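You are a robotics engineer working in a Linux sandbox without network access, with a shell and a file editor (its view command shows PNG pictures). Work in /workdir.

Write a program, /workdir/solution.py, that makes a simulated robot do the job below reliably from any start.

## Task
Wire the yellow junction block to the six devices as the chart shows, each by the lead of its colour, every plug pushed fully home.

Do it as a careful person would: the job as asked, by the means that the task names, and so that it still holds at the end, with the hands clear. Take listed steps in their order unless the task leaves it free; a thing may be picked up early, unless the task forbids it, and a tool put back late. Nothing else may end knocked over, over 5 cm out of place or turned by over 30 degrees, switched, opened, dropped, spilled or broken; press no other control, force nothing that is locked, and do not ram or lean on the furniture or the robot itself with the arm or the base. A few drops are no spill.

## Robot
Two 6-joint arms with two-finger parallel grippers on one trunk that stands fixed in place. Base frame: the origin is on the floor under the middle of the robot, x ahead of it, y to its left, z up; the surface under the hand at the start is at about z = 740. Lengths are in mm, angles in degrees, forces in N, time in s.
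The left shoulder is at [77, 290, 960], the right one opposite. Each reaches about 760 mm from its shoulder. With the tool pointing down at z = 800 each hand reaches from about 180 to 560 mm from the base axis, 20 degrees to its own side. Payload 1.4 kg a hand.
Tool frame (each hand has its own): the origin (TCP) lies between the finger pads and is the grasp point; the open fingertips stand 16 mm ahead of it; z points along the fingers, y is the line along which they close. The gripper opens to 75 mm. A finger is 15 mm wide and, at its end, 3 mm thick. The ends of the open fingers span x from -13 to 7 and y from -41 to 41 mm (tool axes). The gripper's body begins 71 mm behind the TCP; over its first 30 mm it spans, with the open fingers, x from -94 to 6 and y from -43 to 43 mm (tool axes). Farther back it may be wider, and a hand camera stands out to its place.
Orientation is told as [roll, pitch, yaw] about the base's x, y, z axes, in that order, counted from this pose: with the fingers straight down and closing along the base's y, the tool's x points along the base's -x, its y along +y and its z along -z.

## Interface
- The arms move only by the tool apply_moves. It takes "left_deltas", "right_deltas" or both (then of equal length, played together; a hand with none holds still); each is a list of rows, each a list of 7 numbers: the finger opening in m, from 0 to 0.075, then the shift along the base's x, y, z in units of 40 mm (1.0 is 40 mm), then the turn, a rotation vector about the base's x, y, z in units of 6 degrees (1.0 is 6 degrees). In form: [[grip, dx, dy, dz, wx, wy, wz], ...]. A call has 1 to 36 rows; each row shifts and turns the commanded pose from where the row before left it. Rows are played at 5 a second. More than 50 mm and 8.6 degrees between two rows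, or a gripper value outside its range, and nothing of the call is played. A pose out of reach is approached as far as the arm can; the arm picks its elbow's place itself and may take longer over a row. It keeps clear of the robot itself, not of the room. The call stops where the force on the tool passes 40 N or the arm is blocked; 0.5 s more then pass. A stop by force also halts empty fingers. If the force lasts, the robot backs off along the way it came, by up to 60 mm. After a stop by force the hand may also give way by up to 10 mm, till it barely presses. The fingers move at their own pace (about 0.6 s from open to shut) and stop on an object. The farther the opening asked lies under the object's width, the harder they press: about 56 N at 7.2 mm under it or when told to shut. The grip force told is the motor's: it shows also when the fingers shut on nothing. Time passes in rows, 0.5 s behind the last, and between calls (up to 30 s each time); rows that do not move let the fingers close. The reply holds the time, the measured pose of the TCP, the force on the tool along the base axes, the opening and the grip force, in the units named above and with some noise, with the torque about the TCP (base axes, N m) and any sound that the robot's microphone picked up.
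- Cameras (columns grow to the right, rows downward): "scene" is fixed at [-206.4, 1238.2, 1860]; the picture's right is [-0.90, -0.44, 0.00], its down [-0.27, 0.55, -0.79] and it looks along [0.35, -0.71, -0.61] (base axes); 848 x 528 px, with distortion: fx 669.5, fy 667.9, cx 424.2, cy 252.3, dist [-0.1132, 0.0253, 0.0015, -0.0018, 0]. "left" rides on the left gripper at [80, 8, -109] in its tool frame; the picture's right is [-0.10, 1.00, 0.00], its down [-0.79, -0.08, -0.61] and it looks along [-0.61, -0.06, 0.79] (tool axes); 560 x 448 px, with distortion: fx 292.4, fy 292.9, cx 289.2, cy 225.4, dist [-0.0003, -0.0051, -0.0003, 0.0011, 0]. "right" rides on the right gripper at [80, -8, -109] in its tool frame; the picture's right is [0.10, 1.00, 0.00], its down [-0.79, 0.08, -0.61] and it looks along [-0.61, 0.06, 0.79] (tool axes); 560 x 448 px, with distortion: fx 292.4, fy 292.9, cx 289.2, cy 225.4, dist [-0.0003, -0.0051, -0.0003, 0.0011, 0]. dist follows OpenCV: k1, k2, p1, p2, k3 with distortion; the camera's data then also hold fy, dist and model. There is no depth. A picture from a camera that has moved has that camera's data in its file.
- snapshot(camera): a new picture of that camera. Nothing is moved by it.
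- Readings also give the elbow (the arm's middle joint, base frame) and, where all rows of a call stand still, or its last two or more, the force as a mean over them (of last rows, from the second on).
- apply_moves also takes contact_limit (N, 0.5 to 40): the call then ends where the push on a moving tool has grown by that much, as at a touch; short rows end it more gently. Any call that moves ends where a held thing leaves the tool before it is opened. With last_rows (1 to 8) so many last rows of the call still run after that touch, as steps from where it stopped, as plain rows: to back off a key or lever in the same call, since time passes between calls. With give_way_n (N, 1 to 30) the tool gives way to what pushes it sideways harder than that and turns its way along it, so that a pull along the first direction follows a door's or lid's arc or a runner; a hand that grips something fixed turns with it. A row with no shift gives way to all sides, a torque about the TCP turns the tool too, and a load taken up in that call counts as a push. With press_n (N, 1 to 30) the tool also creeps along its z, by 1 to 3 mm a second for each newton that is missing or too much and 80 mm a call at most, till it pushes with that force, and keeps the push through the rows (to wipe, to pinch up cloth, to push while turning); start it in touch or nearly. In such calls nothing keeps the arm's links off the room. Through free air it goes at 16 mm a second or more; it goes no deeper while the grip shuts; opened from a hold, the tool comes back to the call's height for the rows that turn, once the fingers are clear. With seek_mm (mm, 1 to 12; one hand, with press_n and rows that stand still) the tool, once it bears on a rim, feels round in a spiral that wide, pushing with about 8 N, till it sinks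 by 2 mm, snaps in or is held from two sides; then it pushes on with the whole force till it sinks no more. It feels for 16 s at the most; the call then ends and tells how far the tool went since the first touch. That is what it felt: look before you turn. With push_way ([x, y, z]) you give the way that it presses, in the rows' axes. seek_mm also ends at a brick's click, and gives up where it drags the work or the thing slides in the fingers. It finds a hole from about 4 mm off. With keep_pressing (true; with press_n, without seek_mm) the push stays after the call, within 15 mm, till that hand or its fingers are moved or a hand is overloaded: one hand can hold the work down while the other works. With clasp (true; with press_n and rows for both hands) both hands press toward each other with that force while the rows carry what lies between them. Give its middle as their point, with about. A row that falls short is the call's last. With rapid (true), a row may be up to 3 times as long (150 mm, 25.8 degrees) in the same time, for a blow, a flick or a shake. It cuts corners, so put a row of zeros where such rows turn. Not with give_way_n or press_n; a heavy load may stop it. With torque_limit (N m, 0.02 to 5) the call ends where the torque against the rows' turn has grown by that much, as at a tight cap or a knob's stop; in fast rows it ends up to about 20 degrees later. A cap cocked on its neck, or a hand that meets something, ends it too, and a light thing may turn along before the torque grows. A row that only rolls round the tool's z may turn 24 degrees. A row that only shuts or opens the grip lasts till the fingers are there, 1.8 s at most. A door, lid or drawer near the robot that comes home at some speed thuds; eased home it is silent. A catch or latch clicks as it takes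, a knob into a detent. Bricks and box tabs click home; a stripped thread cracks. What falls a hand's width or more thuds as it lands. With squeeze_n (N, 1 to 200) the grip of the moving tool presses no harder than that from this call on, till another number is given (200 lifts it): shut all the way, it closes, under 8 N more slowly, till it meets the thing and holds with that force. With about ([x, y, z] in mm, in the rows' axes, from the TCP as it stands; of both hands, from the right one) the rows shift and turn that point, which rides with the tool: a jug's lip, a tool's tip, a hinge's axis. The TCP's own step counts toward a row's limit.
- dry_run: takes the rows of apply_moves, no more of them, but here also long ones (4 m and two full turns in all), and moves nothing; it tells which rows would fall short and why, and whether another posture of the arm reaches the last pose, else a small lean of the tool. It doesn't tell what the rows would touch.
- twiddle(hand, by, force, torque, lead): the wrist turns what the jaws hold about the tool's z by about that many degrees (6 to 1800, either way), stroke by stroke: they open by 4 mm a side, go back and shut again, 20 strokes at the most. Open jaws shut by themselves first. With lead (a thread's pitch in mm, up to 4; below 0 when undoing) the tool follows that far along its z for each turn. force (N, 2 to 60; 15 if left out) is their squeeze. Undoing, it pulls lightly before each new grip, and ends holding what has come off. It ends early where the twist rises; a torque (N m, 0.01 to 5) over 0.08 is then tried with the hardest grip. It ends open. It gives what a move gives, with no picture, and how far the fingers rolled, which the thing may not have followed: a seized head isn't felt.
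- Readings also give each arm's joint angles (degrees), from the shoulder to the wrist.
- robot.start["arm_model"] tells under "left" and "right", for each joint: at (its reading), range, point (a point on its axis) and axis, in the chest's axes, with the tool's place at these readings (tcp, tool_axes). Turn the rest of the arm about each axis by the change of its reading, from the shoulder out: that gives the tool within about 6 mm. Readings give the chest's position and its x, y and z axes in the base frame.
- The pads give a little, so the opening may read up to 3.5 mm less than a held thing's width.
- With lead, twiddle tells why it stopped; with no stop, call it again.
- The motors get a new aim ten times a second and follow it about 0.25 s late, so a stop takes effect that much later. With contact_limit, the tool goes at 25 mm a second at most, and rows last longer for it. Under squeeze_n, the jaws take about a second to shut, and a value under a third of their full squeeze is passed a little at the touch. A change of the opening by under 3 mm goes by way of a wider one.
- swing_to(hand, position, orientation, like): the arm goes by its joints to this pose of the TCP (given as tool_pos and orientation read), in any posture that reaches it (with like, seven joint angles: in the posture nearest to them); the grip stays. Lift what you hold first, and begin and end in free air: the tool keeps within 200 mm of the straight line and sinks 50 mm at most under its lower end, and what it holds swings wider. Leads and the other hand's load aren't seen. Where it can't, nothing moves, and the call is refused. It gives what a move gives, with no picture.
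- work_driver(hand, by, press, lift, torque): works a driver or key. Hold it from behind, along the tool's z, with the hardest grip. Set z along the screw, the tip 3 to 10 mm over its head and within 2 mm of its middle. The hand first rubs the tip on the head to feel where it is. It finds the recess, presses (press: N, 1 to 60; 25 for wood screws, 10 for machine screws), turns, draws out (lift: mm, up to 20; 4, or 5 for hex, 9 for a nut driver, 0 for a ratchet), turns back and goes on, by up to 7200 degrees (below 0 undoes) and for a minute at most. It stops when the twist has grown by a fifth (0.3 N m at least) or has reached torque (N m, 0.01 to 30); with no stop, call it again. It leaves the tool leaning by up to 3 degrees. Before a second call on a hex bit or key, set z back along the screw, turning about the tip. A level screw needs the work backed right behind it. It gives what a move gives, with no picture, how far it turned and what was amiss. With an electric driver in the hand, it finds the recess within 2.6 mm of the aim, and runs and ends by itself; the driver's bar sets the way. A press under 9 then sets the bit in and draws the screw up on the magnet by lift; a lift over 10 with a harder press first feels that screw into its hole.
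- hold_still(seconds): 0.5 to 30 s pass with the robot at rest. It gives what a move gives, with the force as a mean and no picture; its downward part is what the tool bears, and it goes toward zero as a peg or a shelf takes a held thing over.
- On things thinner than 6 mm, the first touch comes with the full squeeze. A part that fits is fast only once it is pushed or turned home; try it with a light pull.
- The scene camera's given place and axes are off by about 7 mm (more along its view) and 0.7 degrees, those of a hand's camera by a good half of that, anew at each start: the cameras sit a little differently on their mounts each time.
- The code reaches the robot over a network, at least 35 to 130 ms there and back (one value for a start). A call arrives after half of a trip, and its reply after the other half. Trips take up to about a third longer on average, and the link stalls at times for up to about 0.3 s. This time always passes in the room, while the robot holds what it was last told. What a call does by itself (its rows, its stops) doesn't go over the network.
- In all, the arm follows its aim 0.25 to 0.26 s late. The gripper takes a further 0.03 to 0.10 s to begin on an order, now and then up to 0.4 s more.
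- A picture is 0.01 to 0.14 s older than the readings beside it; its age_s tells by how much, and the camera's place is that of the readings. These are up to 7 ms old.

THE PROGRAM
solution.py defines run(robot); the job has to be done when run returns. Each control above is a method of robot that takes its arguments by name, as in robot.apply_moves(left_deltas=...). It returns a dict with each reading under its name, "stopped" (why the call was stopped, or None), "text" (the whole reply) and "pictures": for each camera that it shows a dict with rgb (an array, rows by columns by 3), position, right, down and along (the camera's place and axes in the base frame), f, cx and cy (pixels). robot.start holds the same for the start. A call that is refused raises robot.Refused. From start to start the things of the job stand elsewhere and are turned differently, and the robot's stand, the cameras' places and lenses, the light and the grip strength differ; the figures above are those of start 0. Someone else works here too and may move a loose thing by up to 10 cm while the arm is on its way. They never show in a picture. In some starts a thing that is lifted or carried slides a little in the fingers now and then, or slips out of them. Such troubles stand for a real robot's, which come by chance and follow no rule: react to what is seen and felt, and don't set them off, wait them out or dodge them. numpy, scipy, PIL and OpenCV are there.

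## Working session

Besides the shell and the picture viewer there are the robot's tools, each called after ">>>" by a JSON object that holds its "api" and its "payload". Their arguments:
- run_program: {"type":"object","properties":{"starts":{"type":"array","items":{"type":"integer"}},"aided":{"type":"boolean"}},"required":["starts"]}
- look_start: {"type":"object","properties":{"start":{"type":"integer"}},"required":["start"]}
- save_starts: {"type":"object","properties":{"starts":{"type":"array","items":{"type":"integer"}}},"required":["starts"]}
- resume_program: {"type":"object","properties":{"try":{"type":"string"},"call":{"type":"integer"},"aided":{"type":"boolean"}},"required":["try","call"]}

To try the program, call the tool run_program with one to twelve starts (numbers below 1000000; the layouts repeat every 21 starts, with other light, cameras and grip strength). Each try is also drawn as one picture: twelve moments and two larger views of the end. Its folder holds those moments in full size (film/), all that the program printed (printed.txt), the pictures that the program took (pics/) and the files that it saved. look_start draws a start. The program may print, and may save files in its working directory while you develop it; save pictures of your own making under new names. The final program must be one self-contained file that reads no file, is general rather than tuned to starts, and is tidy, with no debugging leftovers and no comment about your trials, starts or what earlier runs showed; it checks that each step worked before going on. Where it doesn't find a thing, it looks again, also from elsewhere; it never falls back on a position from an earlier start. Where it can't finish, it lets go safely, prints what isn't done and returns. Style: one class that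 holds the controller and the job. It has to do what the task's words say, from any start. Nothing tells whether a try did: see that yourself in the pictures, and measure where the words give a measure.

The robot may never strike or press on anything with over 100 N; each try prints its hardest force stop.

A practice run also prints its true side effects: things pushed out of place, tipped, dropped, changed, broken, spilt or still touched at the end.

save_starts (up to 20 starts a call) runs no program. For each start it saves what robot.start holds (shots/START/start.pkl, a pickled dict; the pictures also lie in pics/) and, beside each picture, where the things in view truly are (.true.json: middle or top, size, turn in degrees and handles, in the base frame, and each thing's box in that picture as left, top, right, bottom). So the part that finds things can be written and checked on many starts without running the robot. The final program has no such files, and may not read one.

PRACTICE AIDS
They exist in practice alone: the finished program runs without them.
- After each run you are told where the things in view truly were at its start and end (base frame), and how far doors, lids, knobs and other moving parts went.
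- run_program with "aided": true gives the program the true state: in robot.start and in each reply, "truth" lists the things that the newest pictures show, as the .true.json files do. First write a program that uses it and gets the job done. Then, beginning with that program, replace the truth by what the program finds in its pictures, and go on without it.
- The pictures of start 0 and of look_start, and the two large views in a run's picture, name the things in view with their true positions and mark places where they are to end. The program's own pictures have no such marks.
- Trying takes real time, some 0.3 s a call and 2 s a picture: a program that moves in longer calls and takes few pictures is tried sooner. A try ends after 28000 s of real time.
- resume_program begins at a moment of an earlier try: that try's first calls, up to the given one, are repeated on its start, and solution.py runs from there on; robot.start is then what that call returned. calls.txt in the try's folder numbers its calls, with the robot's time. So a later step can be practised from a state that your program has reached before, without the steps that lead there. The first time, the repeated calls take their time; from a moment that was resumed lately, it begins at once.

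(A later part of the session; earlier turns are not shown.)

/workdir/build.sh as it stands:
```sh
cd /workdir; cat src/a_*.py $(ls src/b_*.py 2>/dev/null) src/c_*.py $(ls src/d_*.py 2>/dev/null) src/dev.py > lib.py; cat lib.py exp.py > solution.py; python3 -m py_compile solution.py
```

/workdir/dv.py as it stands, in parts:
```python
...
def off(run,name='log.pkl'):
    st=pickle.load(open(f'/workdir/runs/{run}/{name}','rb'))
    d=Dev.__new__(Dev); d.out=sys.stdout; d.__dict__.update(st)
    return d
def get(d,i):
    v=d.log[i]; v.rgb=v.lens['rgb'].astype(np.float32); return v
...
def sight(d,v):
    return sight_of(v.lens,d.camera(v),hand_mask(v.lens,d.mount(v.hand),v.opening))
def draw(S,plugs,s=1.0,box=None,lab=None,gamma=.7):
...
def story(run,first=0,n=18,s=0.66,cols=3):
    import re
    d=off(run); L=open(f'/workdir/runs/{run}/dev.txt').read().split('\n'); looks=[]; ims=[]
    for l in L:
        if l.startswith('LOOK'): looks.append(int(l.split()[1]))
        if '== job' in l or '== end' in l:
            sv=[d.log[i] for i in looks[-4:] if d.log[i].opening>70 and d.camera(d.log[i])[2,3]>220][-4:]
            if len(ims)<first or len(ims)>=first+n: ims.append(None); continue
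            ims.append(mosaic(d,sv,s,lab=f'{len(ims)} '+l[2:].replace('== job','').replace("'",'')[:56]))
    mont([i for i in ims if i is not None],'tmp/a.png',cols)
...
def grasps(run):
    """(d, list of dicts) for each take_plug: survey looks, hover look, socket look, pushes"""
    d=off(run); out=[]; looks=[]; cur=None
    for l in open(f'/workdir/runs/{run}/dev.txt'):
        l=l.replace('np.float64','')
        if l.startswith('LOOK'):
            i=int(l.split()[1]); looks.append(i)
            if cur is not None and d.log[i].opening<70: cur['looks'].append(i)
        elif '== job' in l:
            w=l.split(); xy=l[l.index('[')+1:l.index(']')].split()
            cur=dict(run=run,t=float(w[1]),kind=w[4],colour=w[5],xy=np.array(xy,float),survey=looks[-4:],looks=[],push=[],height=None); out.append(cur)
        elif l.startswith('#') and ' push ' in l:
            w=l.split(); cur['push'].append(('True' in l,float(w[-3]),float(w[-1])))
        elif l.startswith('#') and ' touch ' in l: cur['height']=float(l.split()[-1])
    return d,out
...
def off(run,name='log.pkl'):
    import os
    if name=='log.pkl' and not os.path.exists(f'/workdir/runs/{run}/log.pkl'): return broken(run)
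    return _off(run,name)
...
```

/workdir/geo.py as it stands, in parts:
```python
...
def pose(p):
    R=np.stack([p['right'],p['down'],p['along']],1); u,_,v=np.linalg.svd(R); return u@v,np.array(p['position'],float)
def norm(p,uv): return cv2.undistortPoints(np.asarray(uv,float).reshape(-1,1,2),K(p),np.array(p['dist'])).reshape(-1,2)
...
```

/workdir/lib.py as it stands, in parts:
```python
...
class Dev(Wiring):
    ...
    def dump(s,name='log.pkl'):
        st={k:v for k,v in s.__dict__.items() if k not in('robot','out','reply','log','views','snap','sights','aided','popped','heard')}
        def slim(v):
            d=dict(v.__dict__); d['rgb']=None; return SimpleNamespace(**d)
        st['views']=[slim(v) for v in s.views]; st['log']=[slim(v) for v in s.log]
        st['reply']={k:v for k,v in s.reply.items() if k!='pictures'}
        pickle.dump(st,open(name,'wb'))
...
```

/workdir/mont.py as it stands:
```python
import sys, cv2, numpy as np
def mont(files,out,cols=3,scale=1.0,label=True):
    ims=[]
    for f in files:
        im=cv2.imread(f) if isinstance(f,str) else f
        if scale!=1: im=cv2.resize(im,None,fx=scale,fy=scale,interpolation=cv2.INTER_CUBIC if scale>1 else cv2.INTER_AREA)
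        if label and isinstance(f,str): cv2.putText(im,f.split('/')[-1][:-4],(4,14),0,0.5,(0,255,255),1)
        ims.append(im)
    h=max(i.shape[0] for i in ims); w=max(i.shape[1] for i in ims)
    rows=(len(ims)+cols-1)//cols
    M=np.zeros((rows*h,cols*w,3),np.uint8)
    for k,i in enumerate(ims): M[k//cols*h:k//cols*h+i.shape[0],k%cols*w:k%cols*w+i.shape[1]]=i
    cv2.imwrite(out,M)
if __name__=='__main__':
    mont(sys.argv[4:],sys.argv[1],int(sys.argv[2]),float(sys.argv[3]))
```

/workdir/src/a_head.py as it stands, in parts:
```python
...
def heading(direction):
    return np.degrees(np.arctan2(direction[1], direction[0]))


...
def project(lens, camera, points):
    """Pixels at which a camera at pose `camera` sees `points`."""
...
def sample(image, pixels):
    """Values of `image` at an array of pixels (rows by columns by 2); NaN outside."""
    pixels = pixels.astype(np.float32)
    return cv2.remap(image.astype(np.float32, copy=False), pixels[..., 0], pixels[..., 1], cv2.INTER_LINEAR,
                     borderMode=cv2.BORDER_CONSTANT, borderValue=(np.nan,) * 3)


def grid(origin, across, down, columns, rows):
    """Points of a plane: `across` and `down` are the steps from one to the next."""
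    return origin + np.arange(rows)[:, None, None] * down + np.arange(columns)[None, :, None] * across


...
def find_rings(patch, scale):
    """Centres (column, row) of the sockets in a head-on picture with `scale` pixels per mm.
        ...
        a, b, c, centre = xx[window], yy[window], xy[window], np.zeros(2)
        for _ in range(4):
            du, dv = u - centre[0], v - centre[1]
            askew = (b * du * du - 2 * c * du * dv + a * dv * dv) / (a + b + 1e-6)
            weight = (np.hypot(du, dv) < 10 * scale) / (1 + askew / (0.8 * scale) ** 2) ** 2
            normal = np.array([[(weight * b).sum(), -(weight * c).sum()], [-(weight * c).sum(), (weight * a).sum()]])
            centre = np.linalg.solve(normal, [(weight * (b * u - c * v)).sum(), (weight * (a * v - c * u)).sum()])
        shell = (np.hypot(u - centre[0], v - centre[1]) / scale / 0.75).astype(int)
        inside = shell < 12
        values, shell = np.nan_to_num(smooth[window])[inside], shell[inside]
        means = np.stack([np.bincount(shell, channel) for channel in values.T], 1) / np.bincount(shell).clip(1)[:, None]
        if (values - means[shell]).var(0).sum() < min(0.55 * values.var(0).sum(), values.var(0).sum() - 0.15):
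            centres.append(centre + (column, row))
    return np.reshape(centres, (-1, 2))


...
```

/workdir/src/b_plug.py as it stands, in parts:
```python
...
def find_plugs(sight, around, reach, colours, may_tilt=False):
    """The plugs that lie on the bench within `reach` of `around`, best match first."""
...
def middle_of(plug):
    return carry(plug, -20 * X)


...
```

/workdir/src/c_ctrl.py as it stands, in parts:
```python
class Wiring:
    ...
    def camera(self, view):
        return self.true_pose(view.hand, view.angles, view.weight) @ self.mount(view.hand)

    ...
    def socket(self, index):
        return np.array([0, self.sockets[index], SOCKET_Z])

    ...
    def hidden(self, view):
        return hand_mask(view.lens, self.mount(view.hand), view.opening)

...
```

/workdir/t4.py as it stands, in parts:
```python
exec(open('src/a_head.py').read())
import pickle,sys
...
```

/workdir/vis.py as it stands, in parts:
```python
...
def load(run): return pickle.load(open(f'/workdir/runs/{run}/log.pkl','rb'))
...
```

View /workdir/tmp/a.png

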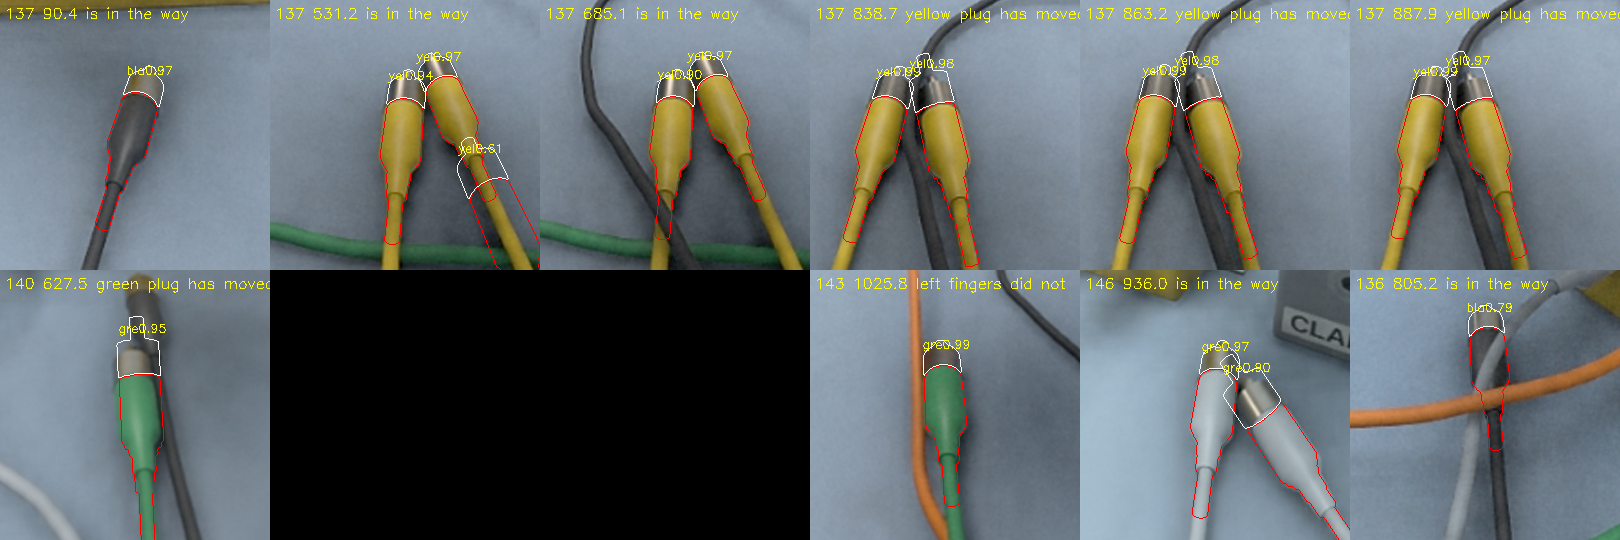

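```bash
cd /workdir && cat > t15.py <<'EOF'
import glob,re,numpy as np
np.set_printoptions(suppress=True,linewidth=220,precision=1)
for f in sorted(glob.glob('runs/01[67]*/dev.txt')):
    L=open(f).read().split('\n'); out={'l':[],'r':[]}
    for i,l in enumerate(L):
        if ' touch ' in l:
            p=L[i-2]; lag=np.array(p.split('lag [')[1].split(']')[0].split(),float); out[p.split()[2]].append((lag[2],float(l.split()[-1]),'stopped' in L[i-1]))
    print(f[5:17],*[h+' '+' '.join(f'{a:.0f}/{b:.0f}{"*" if c else ""}' for a,b,c in o)+' |' for h,o in out.items()])
EOF
python3 t15.py; grep -B6 -A2 '^# 90.4 TROUBLE' runs/017_start137/dev.txt | cut -c1-200;  grep -B5 -A1 '^# 936.0 TROUBLE' runs/017_start146/dev.txt | cut -c1-200
```

```text
016_start106 l -2/0* 1/1* -2/1* -2/0* 2/1* 5/2* 0/1* | r -2/1* -1/1* 1/1* 1/-0* 4/1* -2/6* |
016_start108 l 4/2* 1/1* 1/1* 1/1* -0/1* -1/1* -2/1* | r -1/1* -2/1* 2/1* 0/0* -2/1* -2/1* |
016_start110 l 0/0* 2/0* -0/0* -0/0* 2/0* 0/0* 0/2* | r -1/3* -1/2* -0/2* 0/2* -0/3* -0/2* |
016_start111 l -2/2* 0/0* -0/0* -1/0* 1/0* | r 0/1* -0/0* 2/1* 2/1* 0/0* -1/1* 1/2* |
016_start113 l -6/1 -4/1 -7/2 -7/2 -5/1 -6/2 | r -3/0* -1/0* 0/1* -0/2* 0/0* -1/0* |
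016_start115 l -2/1 0/1* 1/0* 1/1* -1/1* -1/0* | r -2/1* 1/1* 0/2* 1/2* 1/1* |
016_start118 l -4/0 -2/-2* 2/-2* -1/-1* -1/-2 -2/-2 -1/-2 | r -1/1* -1/1* -0/1* 0/1* -1/1* -2/0* |
016_start119 l 6/2* -0/1* -3/1* -5/0 -0/1* -2/1* | r -1/0* -1/1* -4/3* 2/2* -0/2* -1/2* 1/0* |
017_start127 l 1/-0* 1/1* -1/1* -2/0* -0/1* 0/0* | r -0/1* -1/2* 1/2* 1/1* |
017_start132 l -0/3* -3/1* -0/1* -2/1* | r -1/1* -2/1* 1/1* -1/1* 1/1* 3/0* 1/1* |
017_start134 l -1/2* -3/0 -4/0 -1/1* -1/5* 1/0* | r -1/1* -1/2* 0/2* -1/1* -1/2* 1/1* -0/2* -11/7 -11/8 -12/8 |
017_start136 l -1/2* 1/2* -0/1* -0/2* -1/2* 0/2* 0/1* | r -2/1* -1/0 -2/1* -1/1* -2/1* -1/20* -1/1* 0/1* 2/2* -2/1* |
017_start137 l 0/0* 0/-0* 2/4* -1/1* 2/-1* -2/-0 | r -2/20* -5/1* -2/0* -2/0* 0/14* 0/1* 1/14* -2/-0* 1/0* |
017_start140 l 3/2* -1/2* 1/2* -4/2* -4/2* 1/2* -4/2* -2/1* | r -1/1* -2/3* -3/1* -2/1 -4/3* -3/2* 0/1* |
017_start143 l -1/0* -0/1* 0/0* 2/1* -1/0 -7/4 -1/4* 2/0* | r 1/2* -0/1* 2/1* -0/1* -3/2* -3/2* -0/1* -1/2* 1/1* |
017_start146 l -0/0* -1/-1* -2/-0* 2/-0* -1/-0* 2/-0* | r 0/1* -0/0* -2/0* -2/1* -1/2* 2/1* 0/2* 1/12* |
  t 87.8 r n 19 {} tcp [-83.   56.7  95.5] lag [ 0.5 -1.  -0.8] F [-1.9, -2.0, 0.7] w 25.9 0.1 
LOOK 21 right 
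# 87.8 tilt 0.0
  t 89.4 r n 3 {} tcp [-79.8  56.7  40. ] lag [ 0.  -1.4 -2.3] F [-0.3, 0.6, 0.8] w 25.9 0.1 
  t 90.4 r n 11 {'contact_limit': 7} tcp [-79.9  56.   37.5] lag [0. 0. 0.] F [0.8, 1.1, -0.2] w 25.9 0.0 stopped in row 2 (right hand): the force on the tool changed by as much as was asked; the comm
# 90.4 touch height 20.3
# 90.4 TROUBLE something is in the way of the right fingers
  t 91.3 r n 1 {} tcp [-79.9  56.   37.5] lag [0. 0. 0.] F [1.5, -0.1, -0.5] w 25.9 0.1 
  t 92.7 r n 4 {} tcp [-96.5  58.  118. ] lag [-0.1  0.8  2. ] F [0.1, 0.0, -2.1] w 25.9 0.0 
LOOK 97 right 
# 931.9 tilt 0.0
  t 934.1 r n 3 {} tcp [ -53.9 -162.6   37.1] lag [0.6 0.9 0.7] F [-2.8, -1.4, 2.2] w 26.2 0.0 
  t 936.0 r n 11 {'contact_limit': 7} tcp [ -53.2 -162.6   29.2] lag [0. 0. 0.] F [-1.2, -0.3, 0.3] w 26.2 0.1 stopped in row 6 (right hand): the force on the tool changed by as much as was asked; the
# 936.0 touch height 11.9
# 936.0 TROUBLE something is in the way of the right fingers
  t 937.0 r n 1 {} tcp [ -53.2 -162.6   29.2] lag [0. 0. 0.] F [-0.9, -0.2, 0.9] w 26.2 0.1 
```

```bash
cd /workdir && grep -h 'caught' runs/017*/dev.txt | cut -c1-420 | head -3; grep -A8 '^# 776.4' runs/017_start134/dev.txt | cut -c1-150; grep -A14 '^# 802.0' runs/017_start134/dev.txt | cut -c1-130; python3 - <<'EOF'
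import pickle
st=pickle.load(open('/workdir/runs/017_start134/log.pkl','rb')) if 0 else None
EOF
grep -n 'stopped' runs/017_start134/calls.txt | head -3 | cut -c1-400; head -5 runs/017_start134/calls.txt | cut -c1-200
```

```text
# 796.8 caught stopped in row 31 (right hand): the force on the tool changed by as much as was asked; the commanded pose now lies on the row's line, as far along as the tool got
# 802.0 caught stopped in row 4 (right hand): the force on the tool changed by as much as was asked; the commanded pose now lies on the row's line, as far along as the tool got
# 824.5 TROUBLE the lead in the right hand is caught
# 776.4 touch height 1.5
  t 777.5 r n 1 {} tcp [-111.1 -112.2   18.9] lag [ 0.2 -0.4 -0.1] F [0.7, 0.8, -0.4] w 12.7 50.7 
# 777.5 width 12.7
  t 796.8 r n 36 {'contact_limit': 10} tcp [-118.5 -125.   438.4] lag [0. 0. 0.] F [0.2, -0.2, -1.6] w 12.7 50.8 stopped in row 31 (right hand): the f
# 796.8 caught stopped in row 31 (right hand): the force on the tool changed by as much as was asked; the commanded pose now lies on the row's line, a
  t 798.4 r n 3 {} tcp [-117.9 -123.2  416.4] lag [-0.5 -1.8 -8.1] F [-0.5, 0.1, 0.5] w 12.7 51.0 
  t 802.0 r n 10 {'contact_limit': 10} tcp [-116.7 -128.5  444.1] lag [0. 0. 0.] F [1.1, 0.0, -0.7] w 12.7 50.9 stopped in row 4 (right hand): the for
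# 802.0 caught stopped in row 4 (right hand): the force on the tool changed by as much as was asked; the commanded pose now lies on the row's line, as
  t 803.2 r n 2 {} tcp [-116.5 -127.3  423.4] lag [ 0.3 -3.  -7.5] F [2.2, 0.8, 0.0] w 12.7 50.6 
# 802.0 caught stopped in row 4 (right hand): the force on the tool changed by as much as was asked; the commanded pose now lies o
  t 803.2 r n 2 {} tcp [-116.5 -127.3  423.4] lag [ 0.3 -3.  -7.5] F [2.2, 0.8, 0.0] w 12.7 50.6 
  t 818.1 r n 19 {'contact_limit': 10} tcp [-127.6  -57.3   96.8] lag [  0.6  -2.8 -10.6] F [-1.9, -3.2, 0.5] w 12.6 51.3 
  t 819.6 r n 4 {} tcp [-127.6  -54.1   46.6] lag [  0.3  -2.9 -10.3] F [-0.8, -1.4, 0.6] w 12.6 51.4 
  t 821.4 r n 5 {'contact_limit': 7} tcp [-128.2  -53.7   28.4] lag [  0.9  -3.3 -10.2] F [0.3, 0.5, 1.3] w 12.6 51.2 
  t 822.9 r n 1 {} tcp [-127.3  -53.3   28.9] lag [  0.   -3.7 -10.7] F [-1.6, -1.4, 1.0] w 25.6 0.2 
  t 824.5 r n 4 {} tcp [-149.2  -50.9  129.2] lag [ 0.8 -2.6 -8.9] F [1.6, 2.2, -1.1] w 25.6 0.1 
# 824.5 TROUBLE the lead in the right hand is caught
  t 825.5 r n 1 {} tcp [-149.1  -50.4  129.7] lag [ 0.7 -3.1 -9.4] F [-0.2, -0.4, -1.0] w 25.6 0.1 
  t 826.9 r n 3 {} tcp [-171.3  -47.4  172.5] lag [-0.3 -3.8 -9.1] F [2.1, 1.4, -0.7] w 25.6 0.1 
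  t 829.2 l n 8 {} tcp [-192.1  128.6  169.3] lag [2.1 1.3 0.7] F [0.4, 0.3, 0.5] w 75.0 0.1 
LOOK 91 left 
  t 832.0 l n 8 {} tcp [-213.8  295.2  244.6] lag [1.  0.5 1.1] F [-1.4, -0.6, -0.9] w 75.0 0.1 
  t 833.8 r n 5 {} tcp [-190.1 -126.5  179.4] lag [-0.  -3.5 -8.9] F [-1.0, -0.8, -0.2] w 75.0 0.0 
LOOK 92 right 
1 2.6 s apply_moves
2 4.8 s apply_moves
3 7.6 s apply_moves
4 7.7 s snapshot
5 10.3 s apply_moves
```

```bash
cd /workdir && cat > t16.py <<'EOF'
import glob,re,numpy as np
np.set_printoptions(suppress=True,linewidth=220,precision=0)
for f in sorted(glob.glob('runs/01[67]*/dev.txt')):
    L=open(f).read().split('\n'); out={'l':[],'r':[]}
    for i,l in enumerate(L):
        if l.startswith('  t') and ' tcp ' in l:
            p=np.array(l.split('tcp [')[1].split(']')[0].split(),float)
            if p[2]>230 and p[2]<260 and abs(p[1])>260 and ' w 7' in l:
                out[l.split()[2]].append(np.array(l.split('lag [')[1].split(']')[0].split(),float))
    print(f[5:17],*[h+' '+' '.join(str(v).replace('.','').replace('  ',' ') for v in (o[0],o[3],o[len(o)//2],o[-1]))+' |' for h,o in out.items()])
EOF
python3 t16.py
```

```text
016_start106 l [-1 0 -0] [-3 -1 -2] [-1 2 2] [-1 -1 -1] | r [2 1 2] [ 0 2 -1] [-0 1 1] [-3 -3 -3] |
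016_start108 l [-0 -0 -1] [-1 0 3] [ 2 -1 1] [-1 -0 0] | r [ 0 -1 0] [-3 3 2] [ 1 2 -3] [-0 1 0] |
016_start110 l [ 0 -0 1] [ 1 -2 2] [ 1 -2 2] [ 0 -0 1] | r [-0 1 -1] [-1 2 0] [-0 -1 1] [-0 2 -0] |
016_start111 l [-1 -1 -0] [ 2 1 -2] [-1 0 -1] [ 0 -1 -0] | r [2 0 0] [-0 -2 1] [1 2 2] [-0 1 -1] |
016_start113 l [ 1 -2 -0] [ 0 -0 -4] [ 1 0 -3] [ 7 1 -6] | r [ 1 -1 0] [ 3 -0 -1] [ 0 2 -0] [ 1 1 -0] |
016_start115 l [ 1 1 -0] [ 0 0 -1] [ 2 -2 2] [ 1 1 -0] | r [1 1 1] [-0 1 -1] [0 2 1] [-4 -0 -1] |
016_start118 l [ 1 -1 -0] [ 2 -2 0] [ 3 -5 -2] [ 5 -2 -1] | r [-0 0 0] [-1 1 -0] [0 0 0] [0 1 2] |
016_start119 l [ 1 1 -0] [0 1 5] [-1 2 -0] [ 1 -0 -1] | r [ 0 -1 -2] [-1 2 0] [2 1 0] [2 3 1] |
017_start127 l [ 1 1 -0] [ 0 0 -0] [-1 -0 1] [ 1 -1 -1] | r [-0 0 -0] [0 1 1] [-2 4 2] [0 1 0] |
017_start132 l [ 1 -2 -2] [2 0 0] [-0 -2 2] [ 1 -3 3] | r [0 0 1] [-1 -0 -1] [-2 0 2] [ 1 0 -0] |
017_start134 l [ 0 -0 1] [ 3 -0 -0] [ 1 -0 1] [ 1 -1 1] | r [1 0 0] [1 1 1] [ 0 -3 -9] [-14  0 -5] |
017_start136 l [ 2 1 -0] [ 0 0 -1] [ 1 -1 2] [ 1 -7 1] | r [ 0 1 -1] [ 1 1 -1] [-0 3 2] [-2 -0 2] |
017_start137 l [ 2 -0 0] [ 0 -2 2] [ 1 -1 2] [ 3 -4 1] | r [-1 -0 1] [-0 1 -2] [ 0 -0 1] [1 1 3] |
017_start140 l [2 1 0] [ 0 -1 3] [ 1 -2 0] [ 1 -0 -1] | r [ 4 2 -1] [0 1 2] [-0 2 -1] [ 0 1 -1] |
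017_start143 l [ 0 -1 -2] [ 2 -1 -1] [ 0 -2 2] [-2 -1 -2] | r [ 0 0 -0] [ 2 -0 1] [-1 2 2] [-0 0 1] |
017_start146 l [-0 -2 -0] [ 2 -0 -0] [-0 1 1] [-1 -2 0] | r [-0 0 0] [ 2 -1 2] [2 0 1] [-1 1 -0] |
```

```bash
cd /workdir && cat > t14.py <<'EOF'
from dv import *
ims=[]
for run,ts in [('017_start137',('838.7','887.9')),('017_start140',('627.5',))]:
    d=off(run); last=None; n=0
    for l in open(f'runs/{run}/dev.txt'):
        l=l.replace('np.float64','')
        if l.startswith('LOOK'): last=int(l.split()[1])
        if '== job' in l: job=l; col=l.split()[5]; xy=np.array(l[l.index('[')+1:l.index(']')].split(),float)
        if ' plugs ' in l: pl=l
        if 'TROUBLE' in l and l.split()[1] in ts:
            S=sight(d,get(d,last)); P=find_plugs(S,xy,40,[col],True)
            c=project(S.lens,S.camera,np.r_[xy,7]); c=np.array([560,448])-c
            box=(int(c[0])-60,int(c[1])-60,int(c[0])+60,int(c[1])+60)
            ims.append(draw(S,[],3,box))
            print(pl[:250]); print(run,l.split()[1],col,xy,[(middle_of(p.pose)[:2].round().tolist(),round(heading(p.pose[:3,0])),round(np.degrees(np.arcsin(-p.pose[2,0]))),round(p.match,2)) for p in P])
mont(ims,'tmp/a.png',6)
EOF
python3 t14.py; for r in runs/017*; do grep ' tilt ' $r/dev.txt | awk '{printf "%s ", $4}'; echo; done; for r in runs/017*; do grep ' push ' $r/dev.txt | grep -c True;  grep ' push ' $r/dev.txt | grep -c False; done | tr '\n' ' '
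```

```text
# 830.9 plugs [('orange', [-219.0, 131.0], -118, 0.98, 2.0), ('orange', [-174.0, 157.0], -146, 0.98, 2.45), ('yellow', [-178.0, -254.0], 111, 0.98, 0.52), ('yellow', [-161.0, -244.0], 134, 0.95, 0.23)] [0, 2, 3, 4, 6, 8, 9, 10] lost set() doubt set()
017_start137 838.7 yellow [-161. -244.] [([-181.0, -254.0], 112, -1, 0.99), ([-160.0, -248.0], 137, -26, 0.98)]
# 880.4 plugs [('orange', [-174.0, 157.0], -146, 0.98, 2.45), ('orange', [-219.0, 131.0], -118, 0.98, 1.91), ('yellow', [-179.0, -254.0], 112, 0.99, 0.53), ('yellow', [-160.0, -246.0], 131, 0.96, 0.21)] [0, 2, 3, 4, 6, 8, 9, 10] lost set() doubt set(
017_start137 887.9 yellow [-160. -246.] [([-181.0, -254.0], 112, 1, 0.99), ([-161.0, -248.0], 138, -26, 0.97)]
# 621.1 plugs [('green', [-135.0, 169.0], 24, 0.99, 0.08), ('green', [-105.0, 0.0], 2, 0.98, 0.03), ('purple', [-111.0, 402.0], -8, 0.99, 0.21), ('purple', [-123.0, 319.0], -8, 0.99, 1.39), ('black', [-63.0, 78.0], -2, 0.95, 1.64), ('black', [-64.0, 
017_start140 627.5 green [-105.    0.] [([-112.0, -2.0], -1, -46, 0.95)]
0.0 0.0 0.0 0.0 0.0 0.0 7.2 0.0 0.0 0.0 
0.0 0.8 0.0 0.0 -0.7 0.0 -0.3 0.0 0.0 0.0 0.0 
0.0 0.0 0.0 0.0 0.0 0.0 0.0 0.0 0.0 0.0 4.0 0.0 0.0 0.0 0.0 0.0 
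0.0 0.0 0.0 0.0 0.0 0.0 -1.5 0.0 0.0 6.3 0.0 0.0 0.0 6.1 0.0 0.0 
0.0 0.0 0.0 0.0 0.0 5.2 0.0 0.0 0.0 0.0 0.0 0.0 0.0 0.0 
0.0 0.0 0.0 0.0 0.0 0.0 0.0 0.0 0.0 0.0 0.0 0.0 0.0 0.0 0.0 
0.0 0.0 2.2 3.1 0.0 4.8 0.0 0.0 0.0 0.0 0.0 0.0 2.9 0.3 6.9 0.0 
0.0 0.0 0.0 0.0 0.0 0.0 0.0 0.0 0.0 0.0 0.0 0.0 0.0 0.0 
6 10 8 4 12 2 12 0 8 0 12 5 13 1 10 0 
```

View /workdir/tmp/a.png

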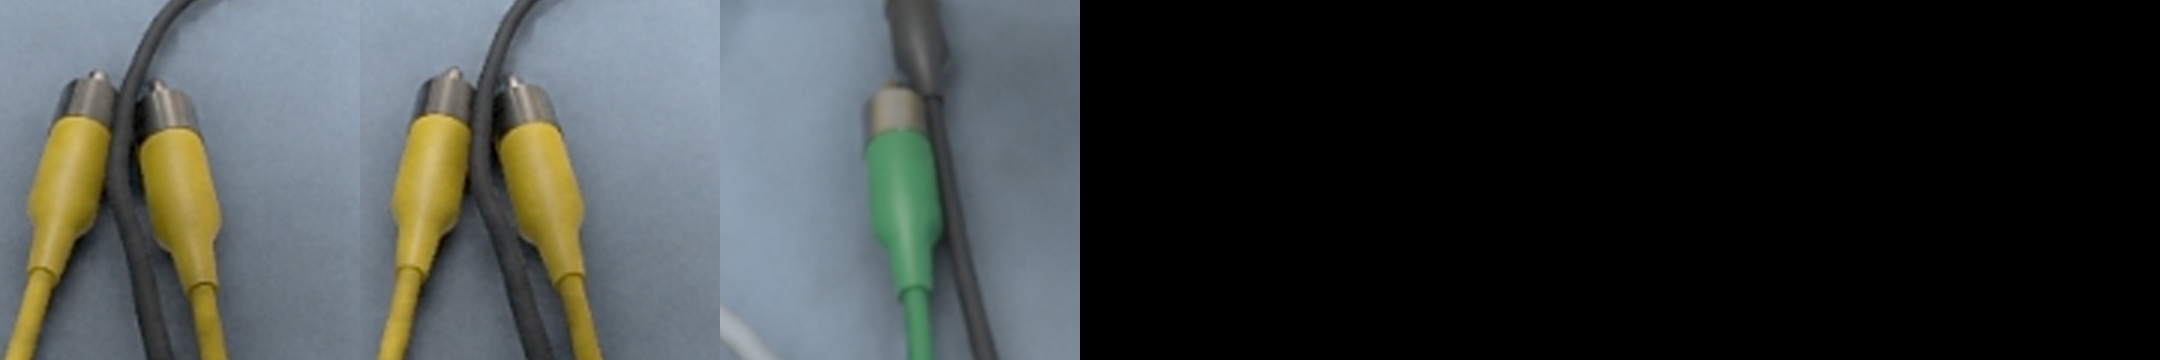

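```bash
cd /workdir && python3 - <<'EOF'
import glob
for f in sorted(glob.glob('runs/01[67]*/dev.txt')):
    cur=None; out=[]; seen=0; tot=0
    for l in open(f):
        l=l.replace('np.float64','')
        if not l.startswith('#'): continue
        w=l.split()
        if '== job' in l or '== end' in l:
            if cur and cur['p']:
                tot+=1; seen+=cur['s']!='[]'
                if len(cur['p'])>1 or not cur['p'][0].startswith('T'): print(f[5:17],cur['t'],cur['c'],'sock',cur['k'],cur['s'],'tilt',cur['tilt'],'h',cur['h'],cur['p'])
            cur=dict(t=w[1],c=w[5] if len(w)>5 else '',p=[],s='?',k='?',tilt='-',h='-')
        elif w[2]=='socket': cur['k']=w[3]; cur['s']=' '.join(w[4:])
        elif w[2]=='tilt': cur['tilt']=w[3]
        elif w[2]=='touch': cur['h']=w[-1]
        elif w[2]=='push': cur['p'].append(('T' if 'True' in l else 'F')+l[l.index('['):l.index(']')+1]+w[-1])
    print('   ',f[5:17],'seen',seen,'of',tot)
EOF
```

```text
016_start106 314.5 yellow sock 5 [] tilt - h 0.6 ['F[0. 0. 0.]-22.8', 'T[0.  0.  2.5]-4.8']
016_start106 523.4 grey sock 9 [] tilt - h 1.2 ['F[0. 0. 0.]-26.2', 'T[0.  0.  2.5]-4.6']
016_start106 650.9 black sock 10 [[0.8, -3.4]] tilt - h 0.7 ['F[0. 0. 0.]-27.5', 'T[0.  0.  2.5]-7.3']
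016_start106 702.4 green sock 2 [] tilt - h 5.5 ['F[0. 0. 0.]-22.1', 'F[0.  0.  2.5]-22.7', 'F[ 0.   0.  -2.5]-23.8', 'F[0.  2.5 0. ]-24.4', 'T[ 0.  -2.5  0. ]-3.9']
016_start106 823.4 green sock 8 [] tilt - h 1.9 ['F[0. 0. 0.]-5.2', 'F[0.  0.  2.5]-5.7', 'F[ 0.   0.  -2.5]-5.2', 'F[0.  2.5 0. ]-4.1', 'F[ 0.  -2.5  0. ]-28.9']
    016_start106 seen 6 of 13
016_start108 753.9 green sock 6 [[2.3, 0.5]] tilt - h 1.0 ['F[0. 0. 0.]-5.5', 'F[0.  0.  2.5]-5.7', 'F[ 0.   0.  -2.5]-5.4', 'F[0.  2.5 0. ]-5.6', 'F[ 0.  -2.5  0. ]-5.5']
    016_start108 seen 13 of 13
016_start110 731.3 green sock 6 [[2.2, -0.1]] tilt - h 0.3 ['F[0. 0. 0.]-6.7', 'F[0.  0.  2.5]-6.6', 'F[ 0.   0.  -2.5]-30.2', 'F[0.  2.5 0. ]-28.5', 'F[ 0.  -2.5  0. ]-6.3']
016_start110 834.4 green sock 6 [] tilt - h 0.1 ['F[0. 0. 0.]-29.2', 'T[0.  0.  2.5]-4.3']
    016_start110 seen 9 of 14
016_start111 393.6 purple sock 3 [] tilt - h 0.7 ['F[0. 0. 0.]-24.6', 'T[0.  0.  2.5]-2.5']
    016_start111 seen 12 of 13
016_start113 751.1 green sock 6 [] tilt - h 2.1 ['F[0. 0. 0.]-26.6', 'F[0.  0.  2.5]-28.1', 'T[ 0.   0.  -2.5]-0.5']
    016_start113 seen 6 of 12
016_start115 639.5 green sock 6 [[1.3, 0.2]] tilt - h 0.6 ['F[0. 0. 0.]-4.1', 'F[0.  0.  2.5]-4.5', 'F[ 0.   0.  -2.5]-29.5', 'F[0.  2.5 0. ]-4.2', 'F[ 0.  -2.5  0. ]-4.3']
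    016_start115 seen 10 of 10
016_start118 275.5 grey sock 0 [] tilt - h 0.1 ['F[0. 0. 0.]-3.6', 'F[0.  0.  2.5]-24.3', 'T[ 0.   0.  -2.5]-0.7']
016_start118 462.9 orange sock 11 [] tilt - h -1.7 ['F[0. 0. 0.]-27.3', 'F[0.  0.  2.5]-5.9', 'F[ 0.   0.  -2.5]-26.7', 'F[0.  2.5 0. ]-5.5', 'F[ 0.  -2.5  0. ]-29.5']
016_start118 677.1 purple sock 7 [] tilt - h -1.4 ['F[0. 0. 0.]-4.1', 'F[0.  0.  2.5]-24.1', 'T[ 0.   0.  -2.5]-2.1']
016_start118 819.4 orange sock 11 [] tilt - h -2.2 ['F[0. 0. 0.]-25.1', 'F[0.  0.  2.5]-7.0', 'T[ 0.   0.  -2.5]-3.3']
    016_start118 seen 8 of 14
016_start119 536.1 black sock 4 [[-1.0, 1.0]] tilt - h 2.4 ['F[0. 0. 0.]-5.4', 'F[0.  0.  2.5]-5.5', 'F[ 0.   0.  -2.5]-4.7', 'F[0.  2.5 0. ]-4.4', 'F[ 0.  -2.5  0. ]-5.0']
    016_start119 seen 8 of 13
017_start127 370.5 green sock 2 [] tilt 0.0 h 1.7 ['F[19. 38.]-22.3', 'F[19.  40.5]-21.8', 'F[19.  35.5]-22.4', 'F[21.5 38. ]-22.8', 'T[16.5 38. ]-3.8']
017_start127 539.0 black sock 4 [] tilt 0.0 h 0.1 ['F[-57.  38.]-10.4', 'F[-57.  38.]-8.3', 'F[-57.  38.]-9.4']
    017_start127 seen 2 of 7
017_start132 134.8 yellow sock 5 [] tilt 0.8 h 0.7 ['F[-95.  38.]-25.5', 'T[-95.   40.5]-5.6']
017_start132 445.5 purple sock 3 [] tilt -0.3 h 0.8 ['F[-19.  38.]-23.2', 'T[-19.   40.5]-4.4']
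017_start132 618.3 black sock 10 [[-0.1, -0.1]] tilt 0.0 h 0.3 ['F[-346.7   37.9]-26.3', 'T[-346.7   40.4]-5.9']
017_start132 710.0 black sock 4 [] tilt 0.0 h 0.8 ['F[-57.  38.]-24.2', 'T[-57.   40.5]-4.8']
    017_start132 seen 5 of 8
017_start134 445.8 green sock 2 [] tilt 0.0 h 1.3 ['F[19. 38.]-24.0', 'T[19.  40.5]-4.1']
017_start134 837.0 black sock 4 [] tilt 0.0 h 6.9 ['F[-57.  38.]-25.1', 'T[-57.   40.5]-3.8']
    017_start134 seen 6 of 12
    017_start136 seen 12 of 12
    017_start137 seen 8 of 8
017_start140 234.7 orange sock 11 [[0.1, 0.0]] tilt 0.0 h 2.0 ['F[346.8  38. ]-29.6', 'T[346.8  40.5]-3.9']
017_start140 718.0 green sock 6 [] tilt 0.0 h 1.7 ['F[269.  38.]-30.2', 'T[269.   40.5]-5.3']
017_start140 1027.3 purple sock 8 [] tilt 0.0 h 1.2 ['F[191.6  38. ]-27.3', 'F[191.6  40.5]-28.9', 'F[191.6  35.5]-27.8', 'T[194.1  38. ]-4.8']
    017_start140 seen 10 of 12
017_start143 1039.9 green sock 6 [[2.3, 0.4]] tilt 0.3 h 4.4 ['F[271.6  38.4]-29.7', 'T[271.6  40.9]-4.3']
    017_start143 seen 7 of 13
    017_start146 seen 9 of 10
```

```bash
cd /workdir && cat > t11.py <<'EOF'
from dv import *
import glob,gc
data=[]
for f in sorted(glob.glob('runs/01[67]*/dev.txt')):
    run=f.split('/')[1]; d=off(run)
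    L=open(f).read().replace('np.float64','').split('\n'); prev=-9
    for n,(a,b) in enumerate(zip(L,L[1:])):
        if a.startswith('LOOK') and ' socket ' in b and b.startswith('#'):
            i=int(a.split()[1]); k=int(b.split()[3])
            if i==prev+1: continue
            prev=i; v=get(d,i); cam=d.camera(v); c=d.socket(k)
            pts=grid(c+(0,16,16),-Y/4,-Z/4,129,129); px=project(v.lens,cam,pts)
            data.append(dict(run=run,i=i,k=k,hand=v.hand,old=eval(b.split(' ',4)[4]),patch=sample(v.rgb,px),mask=sample(d.hidden(v),px))); v.rgb=None
    del d; gc.collect()
pickle.dump(data,open('tmp/holes.pkl','wb')); print(len(data))
EOF
python3 t11.py && cat > t17.py <<'EOF'
from dv import *
data=pickle.load(open('tmp/holes.pkl','rb')); ims=[]
for e in data:
    if e['old']: continue
    im=np.nan_to_num(e['patch']); im=(np.clip(im/np.percentile(im,99),0,1)**.8*255).astype(np.uint8)[...,::-1].copy()
    cv2.drawContours(im,cv2.findContours((e['mask']>.5).astype(np.uint8),cv2.RETR_LIST,cv2.CHAIN_APPROX_NONE)[0],-1,(255,255,0),1)
    cv2.drawMarker(im,(64,64),(0,0,255),0,6); cv2.putText(im,f"{e['run'][9:]} {e['i']}",(2,12),0,.4,(0,255,255),1); ims.append(im)
mont(ims,'tmp/a.png',11)
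EOF
python3 t17.py
```

```text
186
```

View /workdir/tmp/a.png

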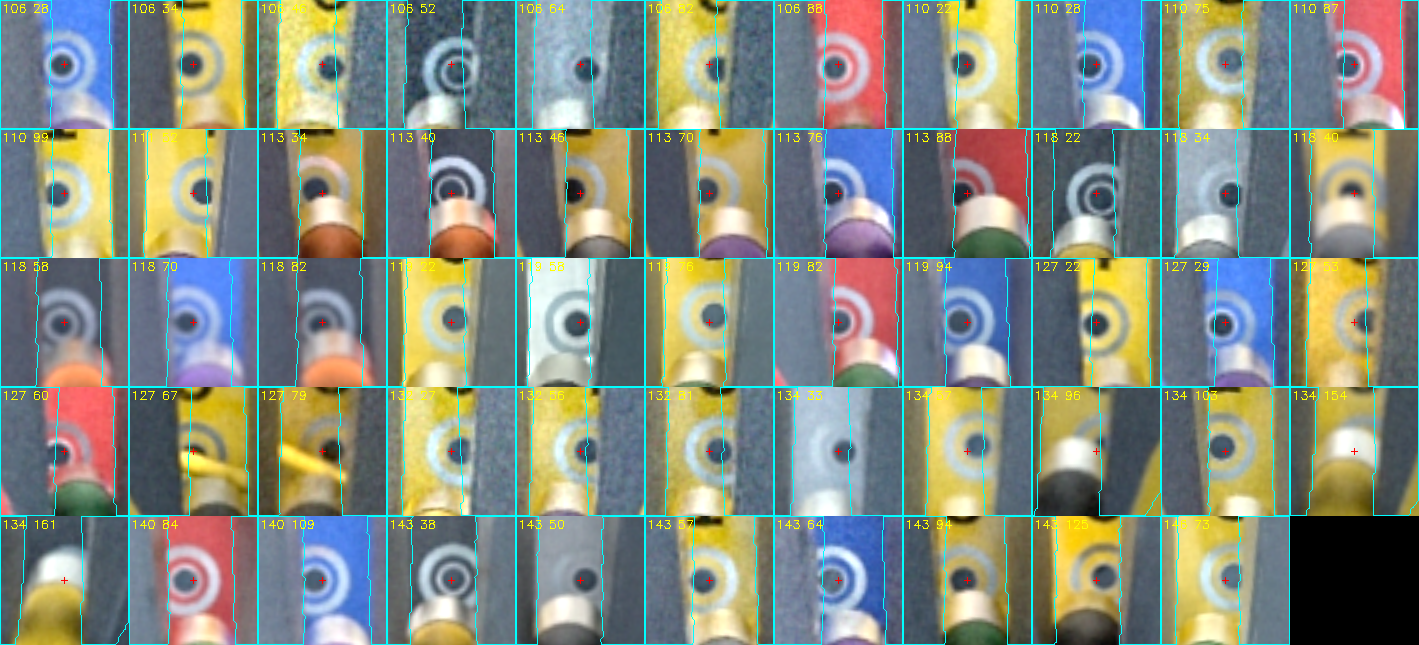

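```bash
cd /workdir && cp -r src src_v3 && python3 - <<'EOF'
import re
p='src/a_head.py'; s=open(p).read()
old="""        inside = shell < 12
        values, shell = np.nan_to_num(smooth[window])[inside], shell[inside]
"""
new="""        inside = (shell < 12) & np.isfinite(smooth[window][..., 0])
        values, shell = smooth[window][inside], shell[inside]
"""
assert old in s; open(p,'w').write(s.replace(old,new))
EOF
sh build.sh; cat > t17.py <<'EOF'
from dv import *
data=pickle.load(open('tmp/holes.pkl','rb')); ims=[]; diffs=[]; n=0
for e in data:
    p=e['patch'].copy(); p[e['mask']>.5]=np.nan
    p=np.pad(p[::2,::2],((12,12),(12,12),(0,0)),constant_values=np.nan)
    c=find_rings(p,2); off_=[-(q-44)/2 for q in c if np.linalg.norm(q-44)<12]
    n+=bool(off_)
    if e['old'] and off_: diffs.append(off_[0]-e['old'][0])
    if e['old'] and off_: continue
    im=np.nan_to_num(e['patch']); im=(np.clip(im/np.percentile(im,99),0,1)**.8*255).astype(np.uint8)[...,::-1].copy()
    for o in off_: cv2.circle(im,tuple((64-4*o).round().astype(int).tolist()),11,(0,0,255),1)
    cv2.putText(im,f"{e['run'][9:]} {e['i']} {'OLD' if e['old'] else ''}",(2,12),0,.4,(0,255,255),1); ims.append(im)
print(n,len(data),np.mean(diffs,0),np.std(diffs,0))
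mont(ims,'tmp/a.png',11)
EOF
python3 t17.py
```

```text
151 186 [ 0.00661809 -0.00110329] [0.063773   0.05150544]
```

View /workdir/tmp/a.png

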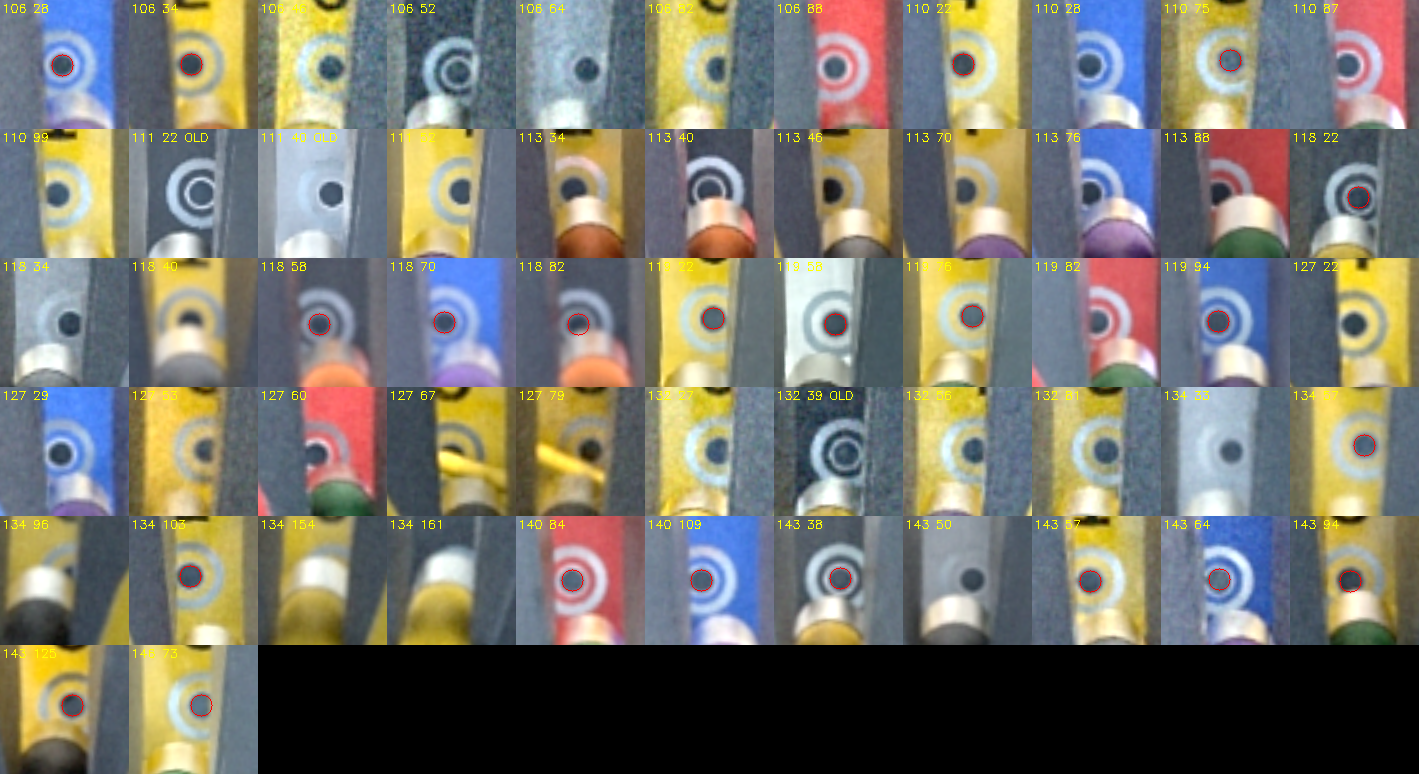

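```bash
cd /workdir && cp src_v3/a_head.py src/a_head.py && cat > t17.py <<'EOF'
from dv import *
def find_hole(patch, scale):
    """Centre (column, row) of the dark hole with a bright rim that best shows in a head-on picture; or None."""
    grey = cv2.GaussianBlur(np.log(patch.mean(2) + 3), (0, 0), 0.25 * scale)
    v, u = np.mgrid[-4 * scale:4 * scale + 1, -4 * scale:4 * scale + 1] / scale
    radius, angle = np.hypot(u, v), np.arctan2(v, u)
    rises = []
    for way in np.arange(8) * np.pi / 4:
        inner, outer = ((np.abs(radius - middle) < 0.5) * (np.cos(angle - way) > 0.8) for middle in (1.9, 3.4))
        rises.append(cv2.filter2D(grey, -1, outer / outer.sum() - inner / inner.sum()))
    score = np.sort(rises, axis=0)[1:5].mean(0)
    return score
data=pickle.load(open('tmp/holes.pkl','rb')); ims=[]; diffs=[]; n=0; sc=[]
for e in data:
    s=find_hole(np.nan_to_num(e['patch']),4); v,u=np.mgrid[-64:65,-64:65]; s[np.hypot(u,v)>24]=0
    r,c=np.unravel_index(s.argmax(),s.shape); o=-(np.array([c,r])-64)/4; sc.append(s.max())
    if e['old']: diffs.append(o-e['old'][0])
    if e['old'] and np.abs(diffs[-1]).max()<.6 and s.max()>.12: continue
    im=np.nan_to_num(e['patch']); im=(np.clip(im/np.percentile(im,99),0,1)**.8*255).astype(np.uint8)[...,::-1].copy()
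    cv2.circle(im,tuple((64-4*o).round().astype(int).tolist()),11,(0,0,255),1)
    cv2.putText(im,f"{s.max():.2f} {'OLD' if e['old'] else ''}",(2,12),0,.45,(0,255,255),1); ims.append(im)
print(np.mean(diffs,0),np.std(diffs,0),np.sort(sc)[:24].round(2))
mont(ims,'tmp/a.png',11)
EOF
sh build.sh; python3 t17.py
```

```text
[ 0.02272727 -0.00075758] [0.12081849 0.12732457] [0.01 0.02 0.08 0.24 0.34 0.36 0.38 0.39 0.39 0.4  0.44 0.44 0.46 0.47 0.47 0.47 0.47 0.48 0.49 0.49 0.49 0.49 0.49 0.5 ]
```

View /workdir/tmp/a.png

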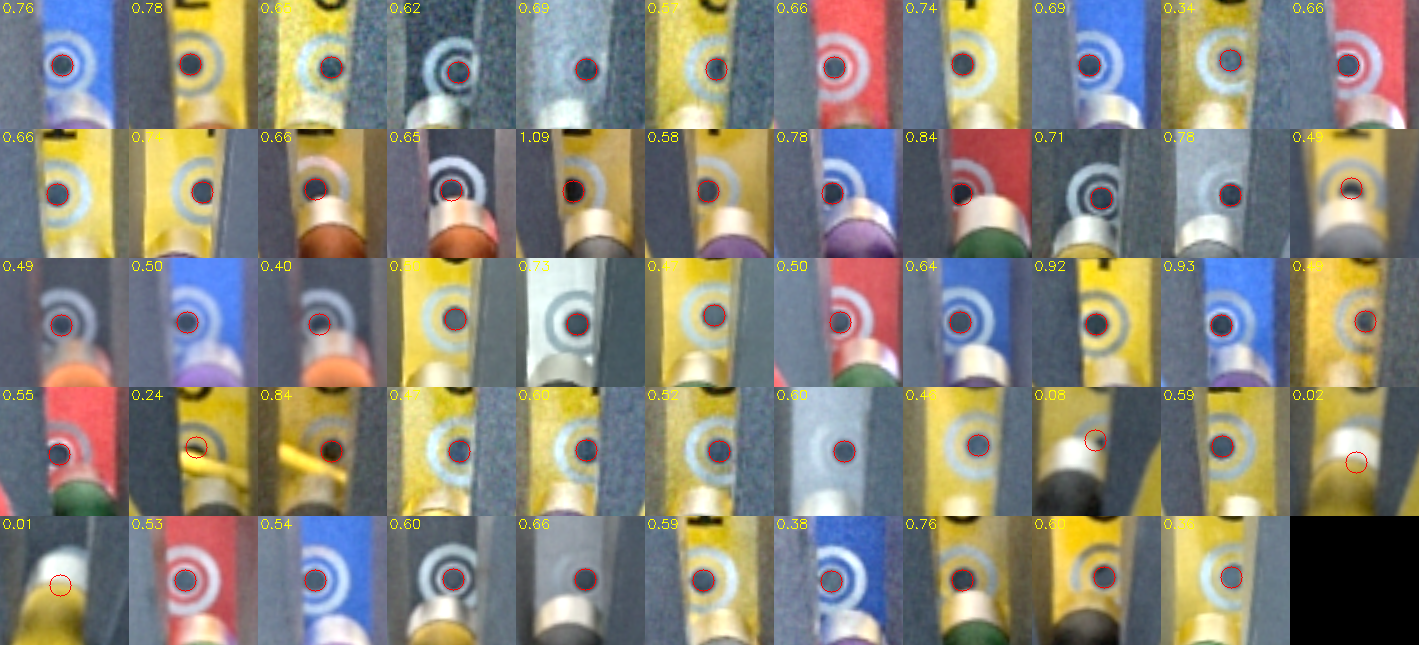

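```bash
cd /workdir && awk '$2>725 && $2<737' runs/017_start134/calls.txt; printf 'def run(robot):\n    robot.hold_still(seconds=1)\n' > solution.py
```

```text
307 727.0 s apply_moves
308 729.8 s apply_moves
309 729.9 s snapshot
310 732.6 s apply_moves
311 732.7 s snapshot
312 732.8 s snapshot
```

>>> {"api": "resume_program", "payload": {"try": "017_start134", "call": 308}}

```text
start 134: the program ran to its end; ended at 731 s after 1 calls; force stops 0; side effects: none; picture: runs/018_start134/film.png
truly, at the start (base frame, mm): grey lead middle [294.0, -34.0, 744.0]; grey plug middle [444.0, -16.0, 747.0], turned -96.0 degrees; grey plug middle [403.0, -98.0, 747.0], turned -95.0 degrees; orange lead middle [278.0, 157.0, 744.0]; orange plug middle [414.0, 176.0, 747.0], turned -102.0 degrees; orange plug middle [396.0, 72.0, 747.0], turned -110.0 degrees; green lead middle [255.0, -189.0, 743.0]; green plug middle [393.0, -198.0, 747.0], turned -111.0 degrees; green plug middle [362.0, -276.0, 747.0], turned -111.0 degrees; purple lead middle [325.0, 356.0, 743.0]; purple plug middle [460.0, 388.0, 747.0], turned -94.0 degrees; purple plug middle [454.0, 305.0, 747.0], turned -94.0 degrees; black lead middle [332.0, 69.0, 743.0]; black plug middle [457.0, 121.0, 747.0], turned -90.0 degrees; black plug middle [470.0, 35.0, 747.0], turned -90.0 degrees; yellow lead middle [323.0, -94.0, 743.0]
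truly, at the end (base frame, mm): grey lead middle [404.0, -25.0, 757.0]; grey plug middle [514.0, 120.0, 780.0], turned -89.0 degrees; grey plug middle [514.0, -166.0, 780.0], turned -90.0 degrees; orange lead middle [304.0, 127.0, 743.0]; orange plug middle [415.0, 177.0, 747.0], turned -97.0 degrees; orange plug middle [454.0, 91.0, 747.0], turned -92.0 degrees; green lead middle [396.0, 161.0, 763.0]; green plug middle [514.0, 293.0, 780.0], turned -90.0 degrees; green plug middle [514.0, 44.0, 780.0], turned -90.0 degrees; purple lead middle [399.0, 123.0, 770.0]; purple plug middle [514.0, 6.0, 780.0], turned -90.0 degrees; purple plug middle [514.0, 216.0, 780.0], turned 90.0 degrees; black lead middle [358.0, -240.0, 753.0]; black plug middle [428.0, -82.0, 749.0], turned -56.0 degrees; black plug middle [514.0, -320.0, 780.0], turned -90.0 degrees; yellow lead middle [503.0, -359.0, 743.0]
```

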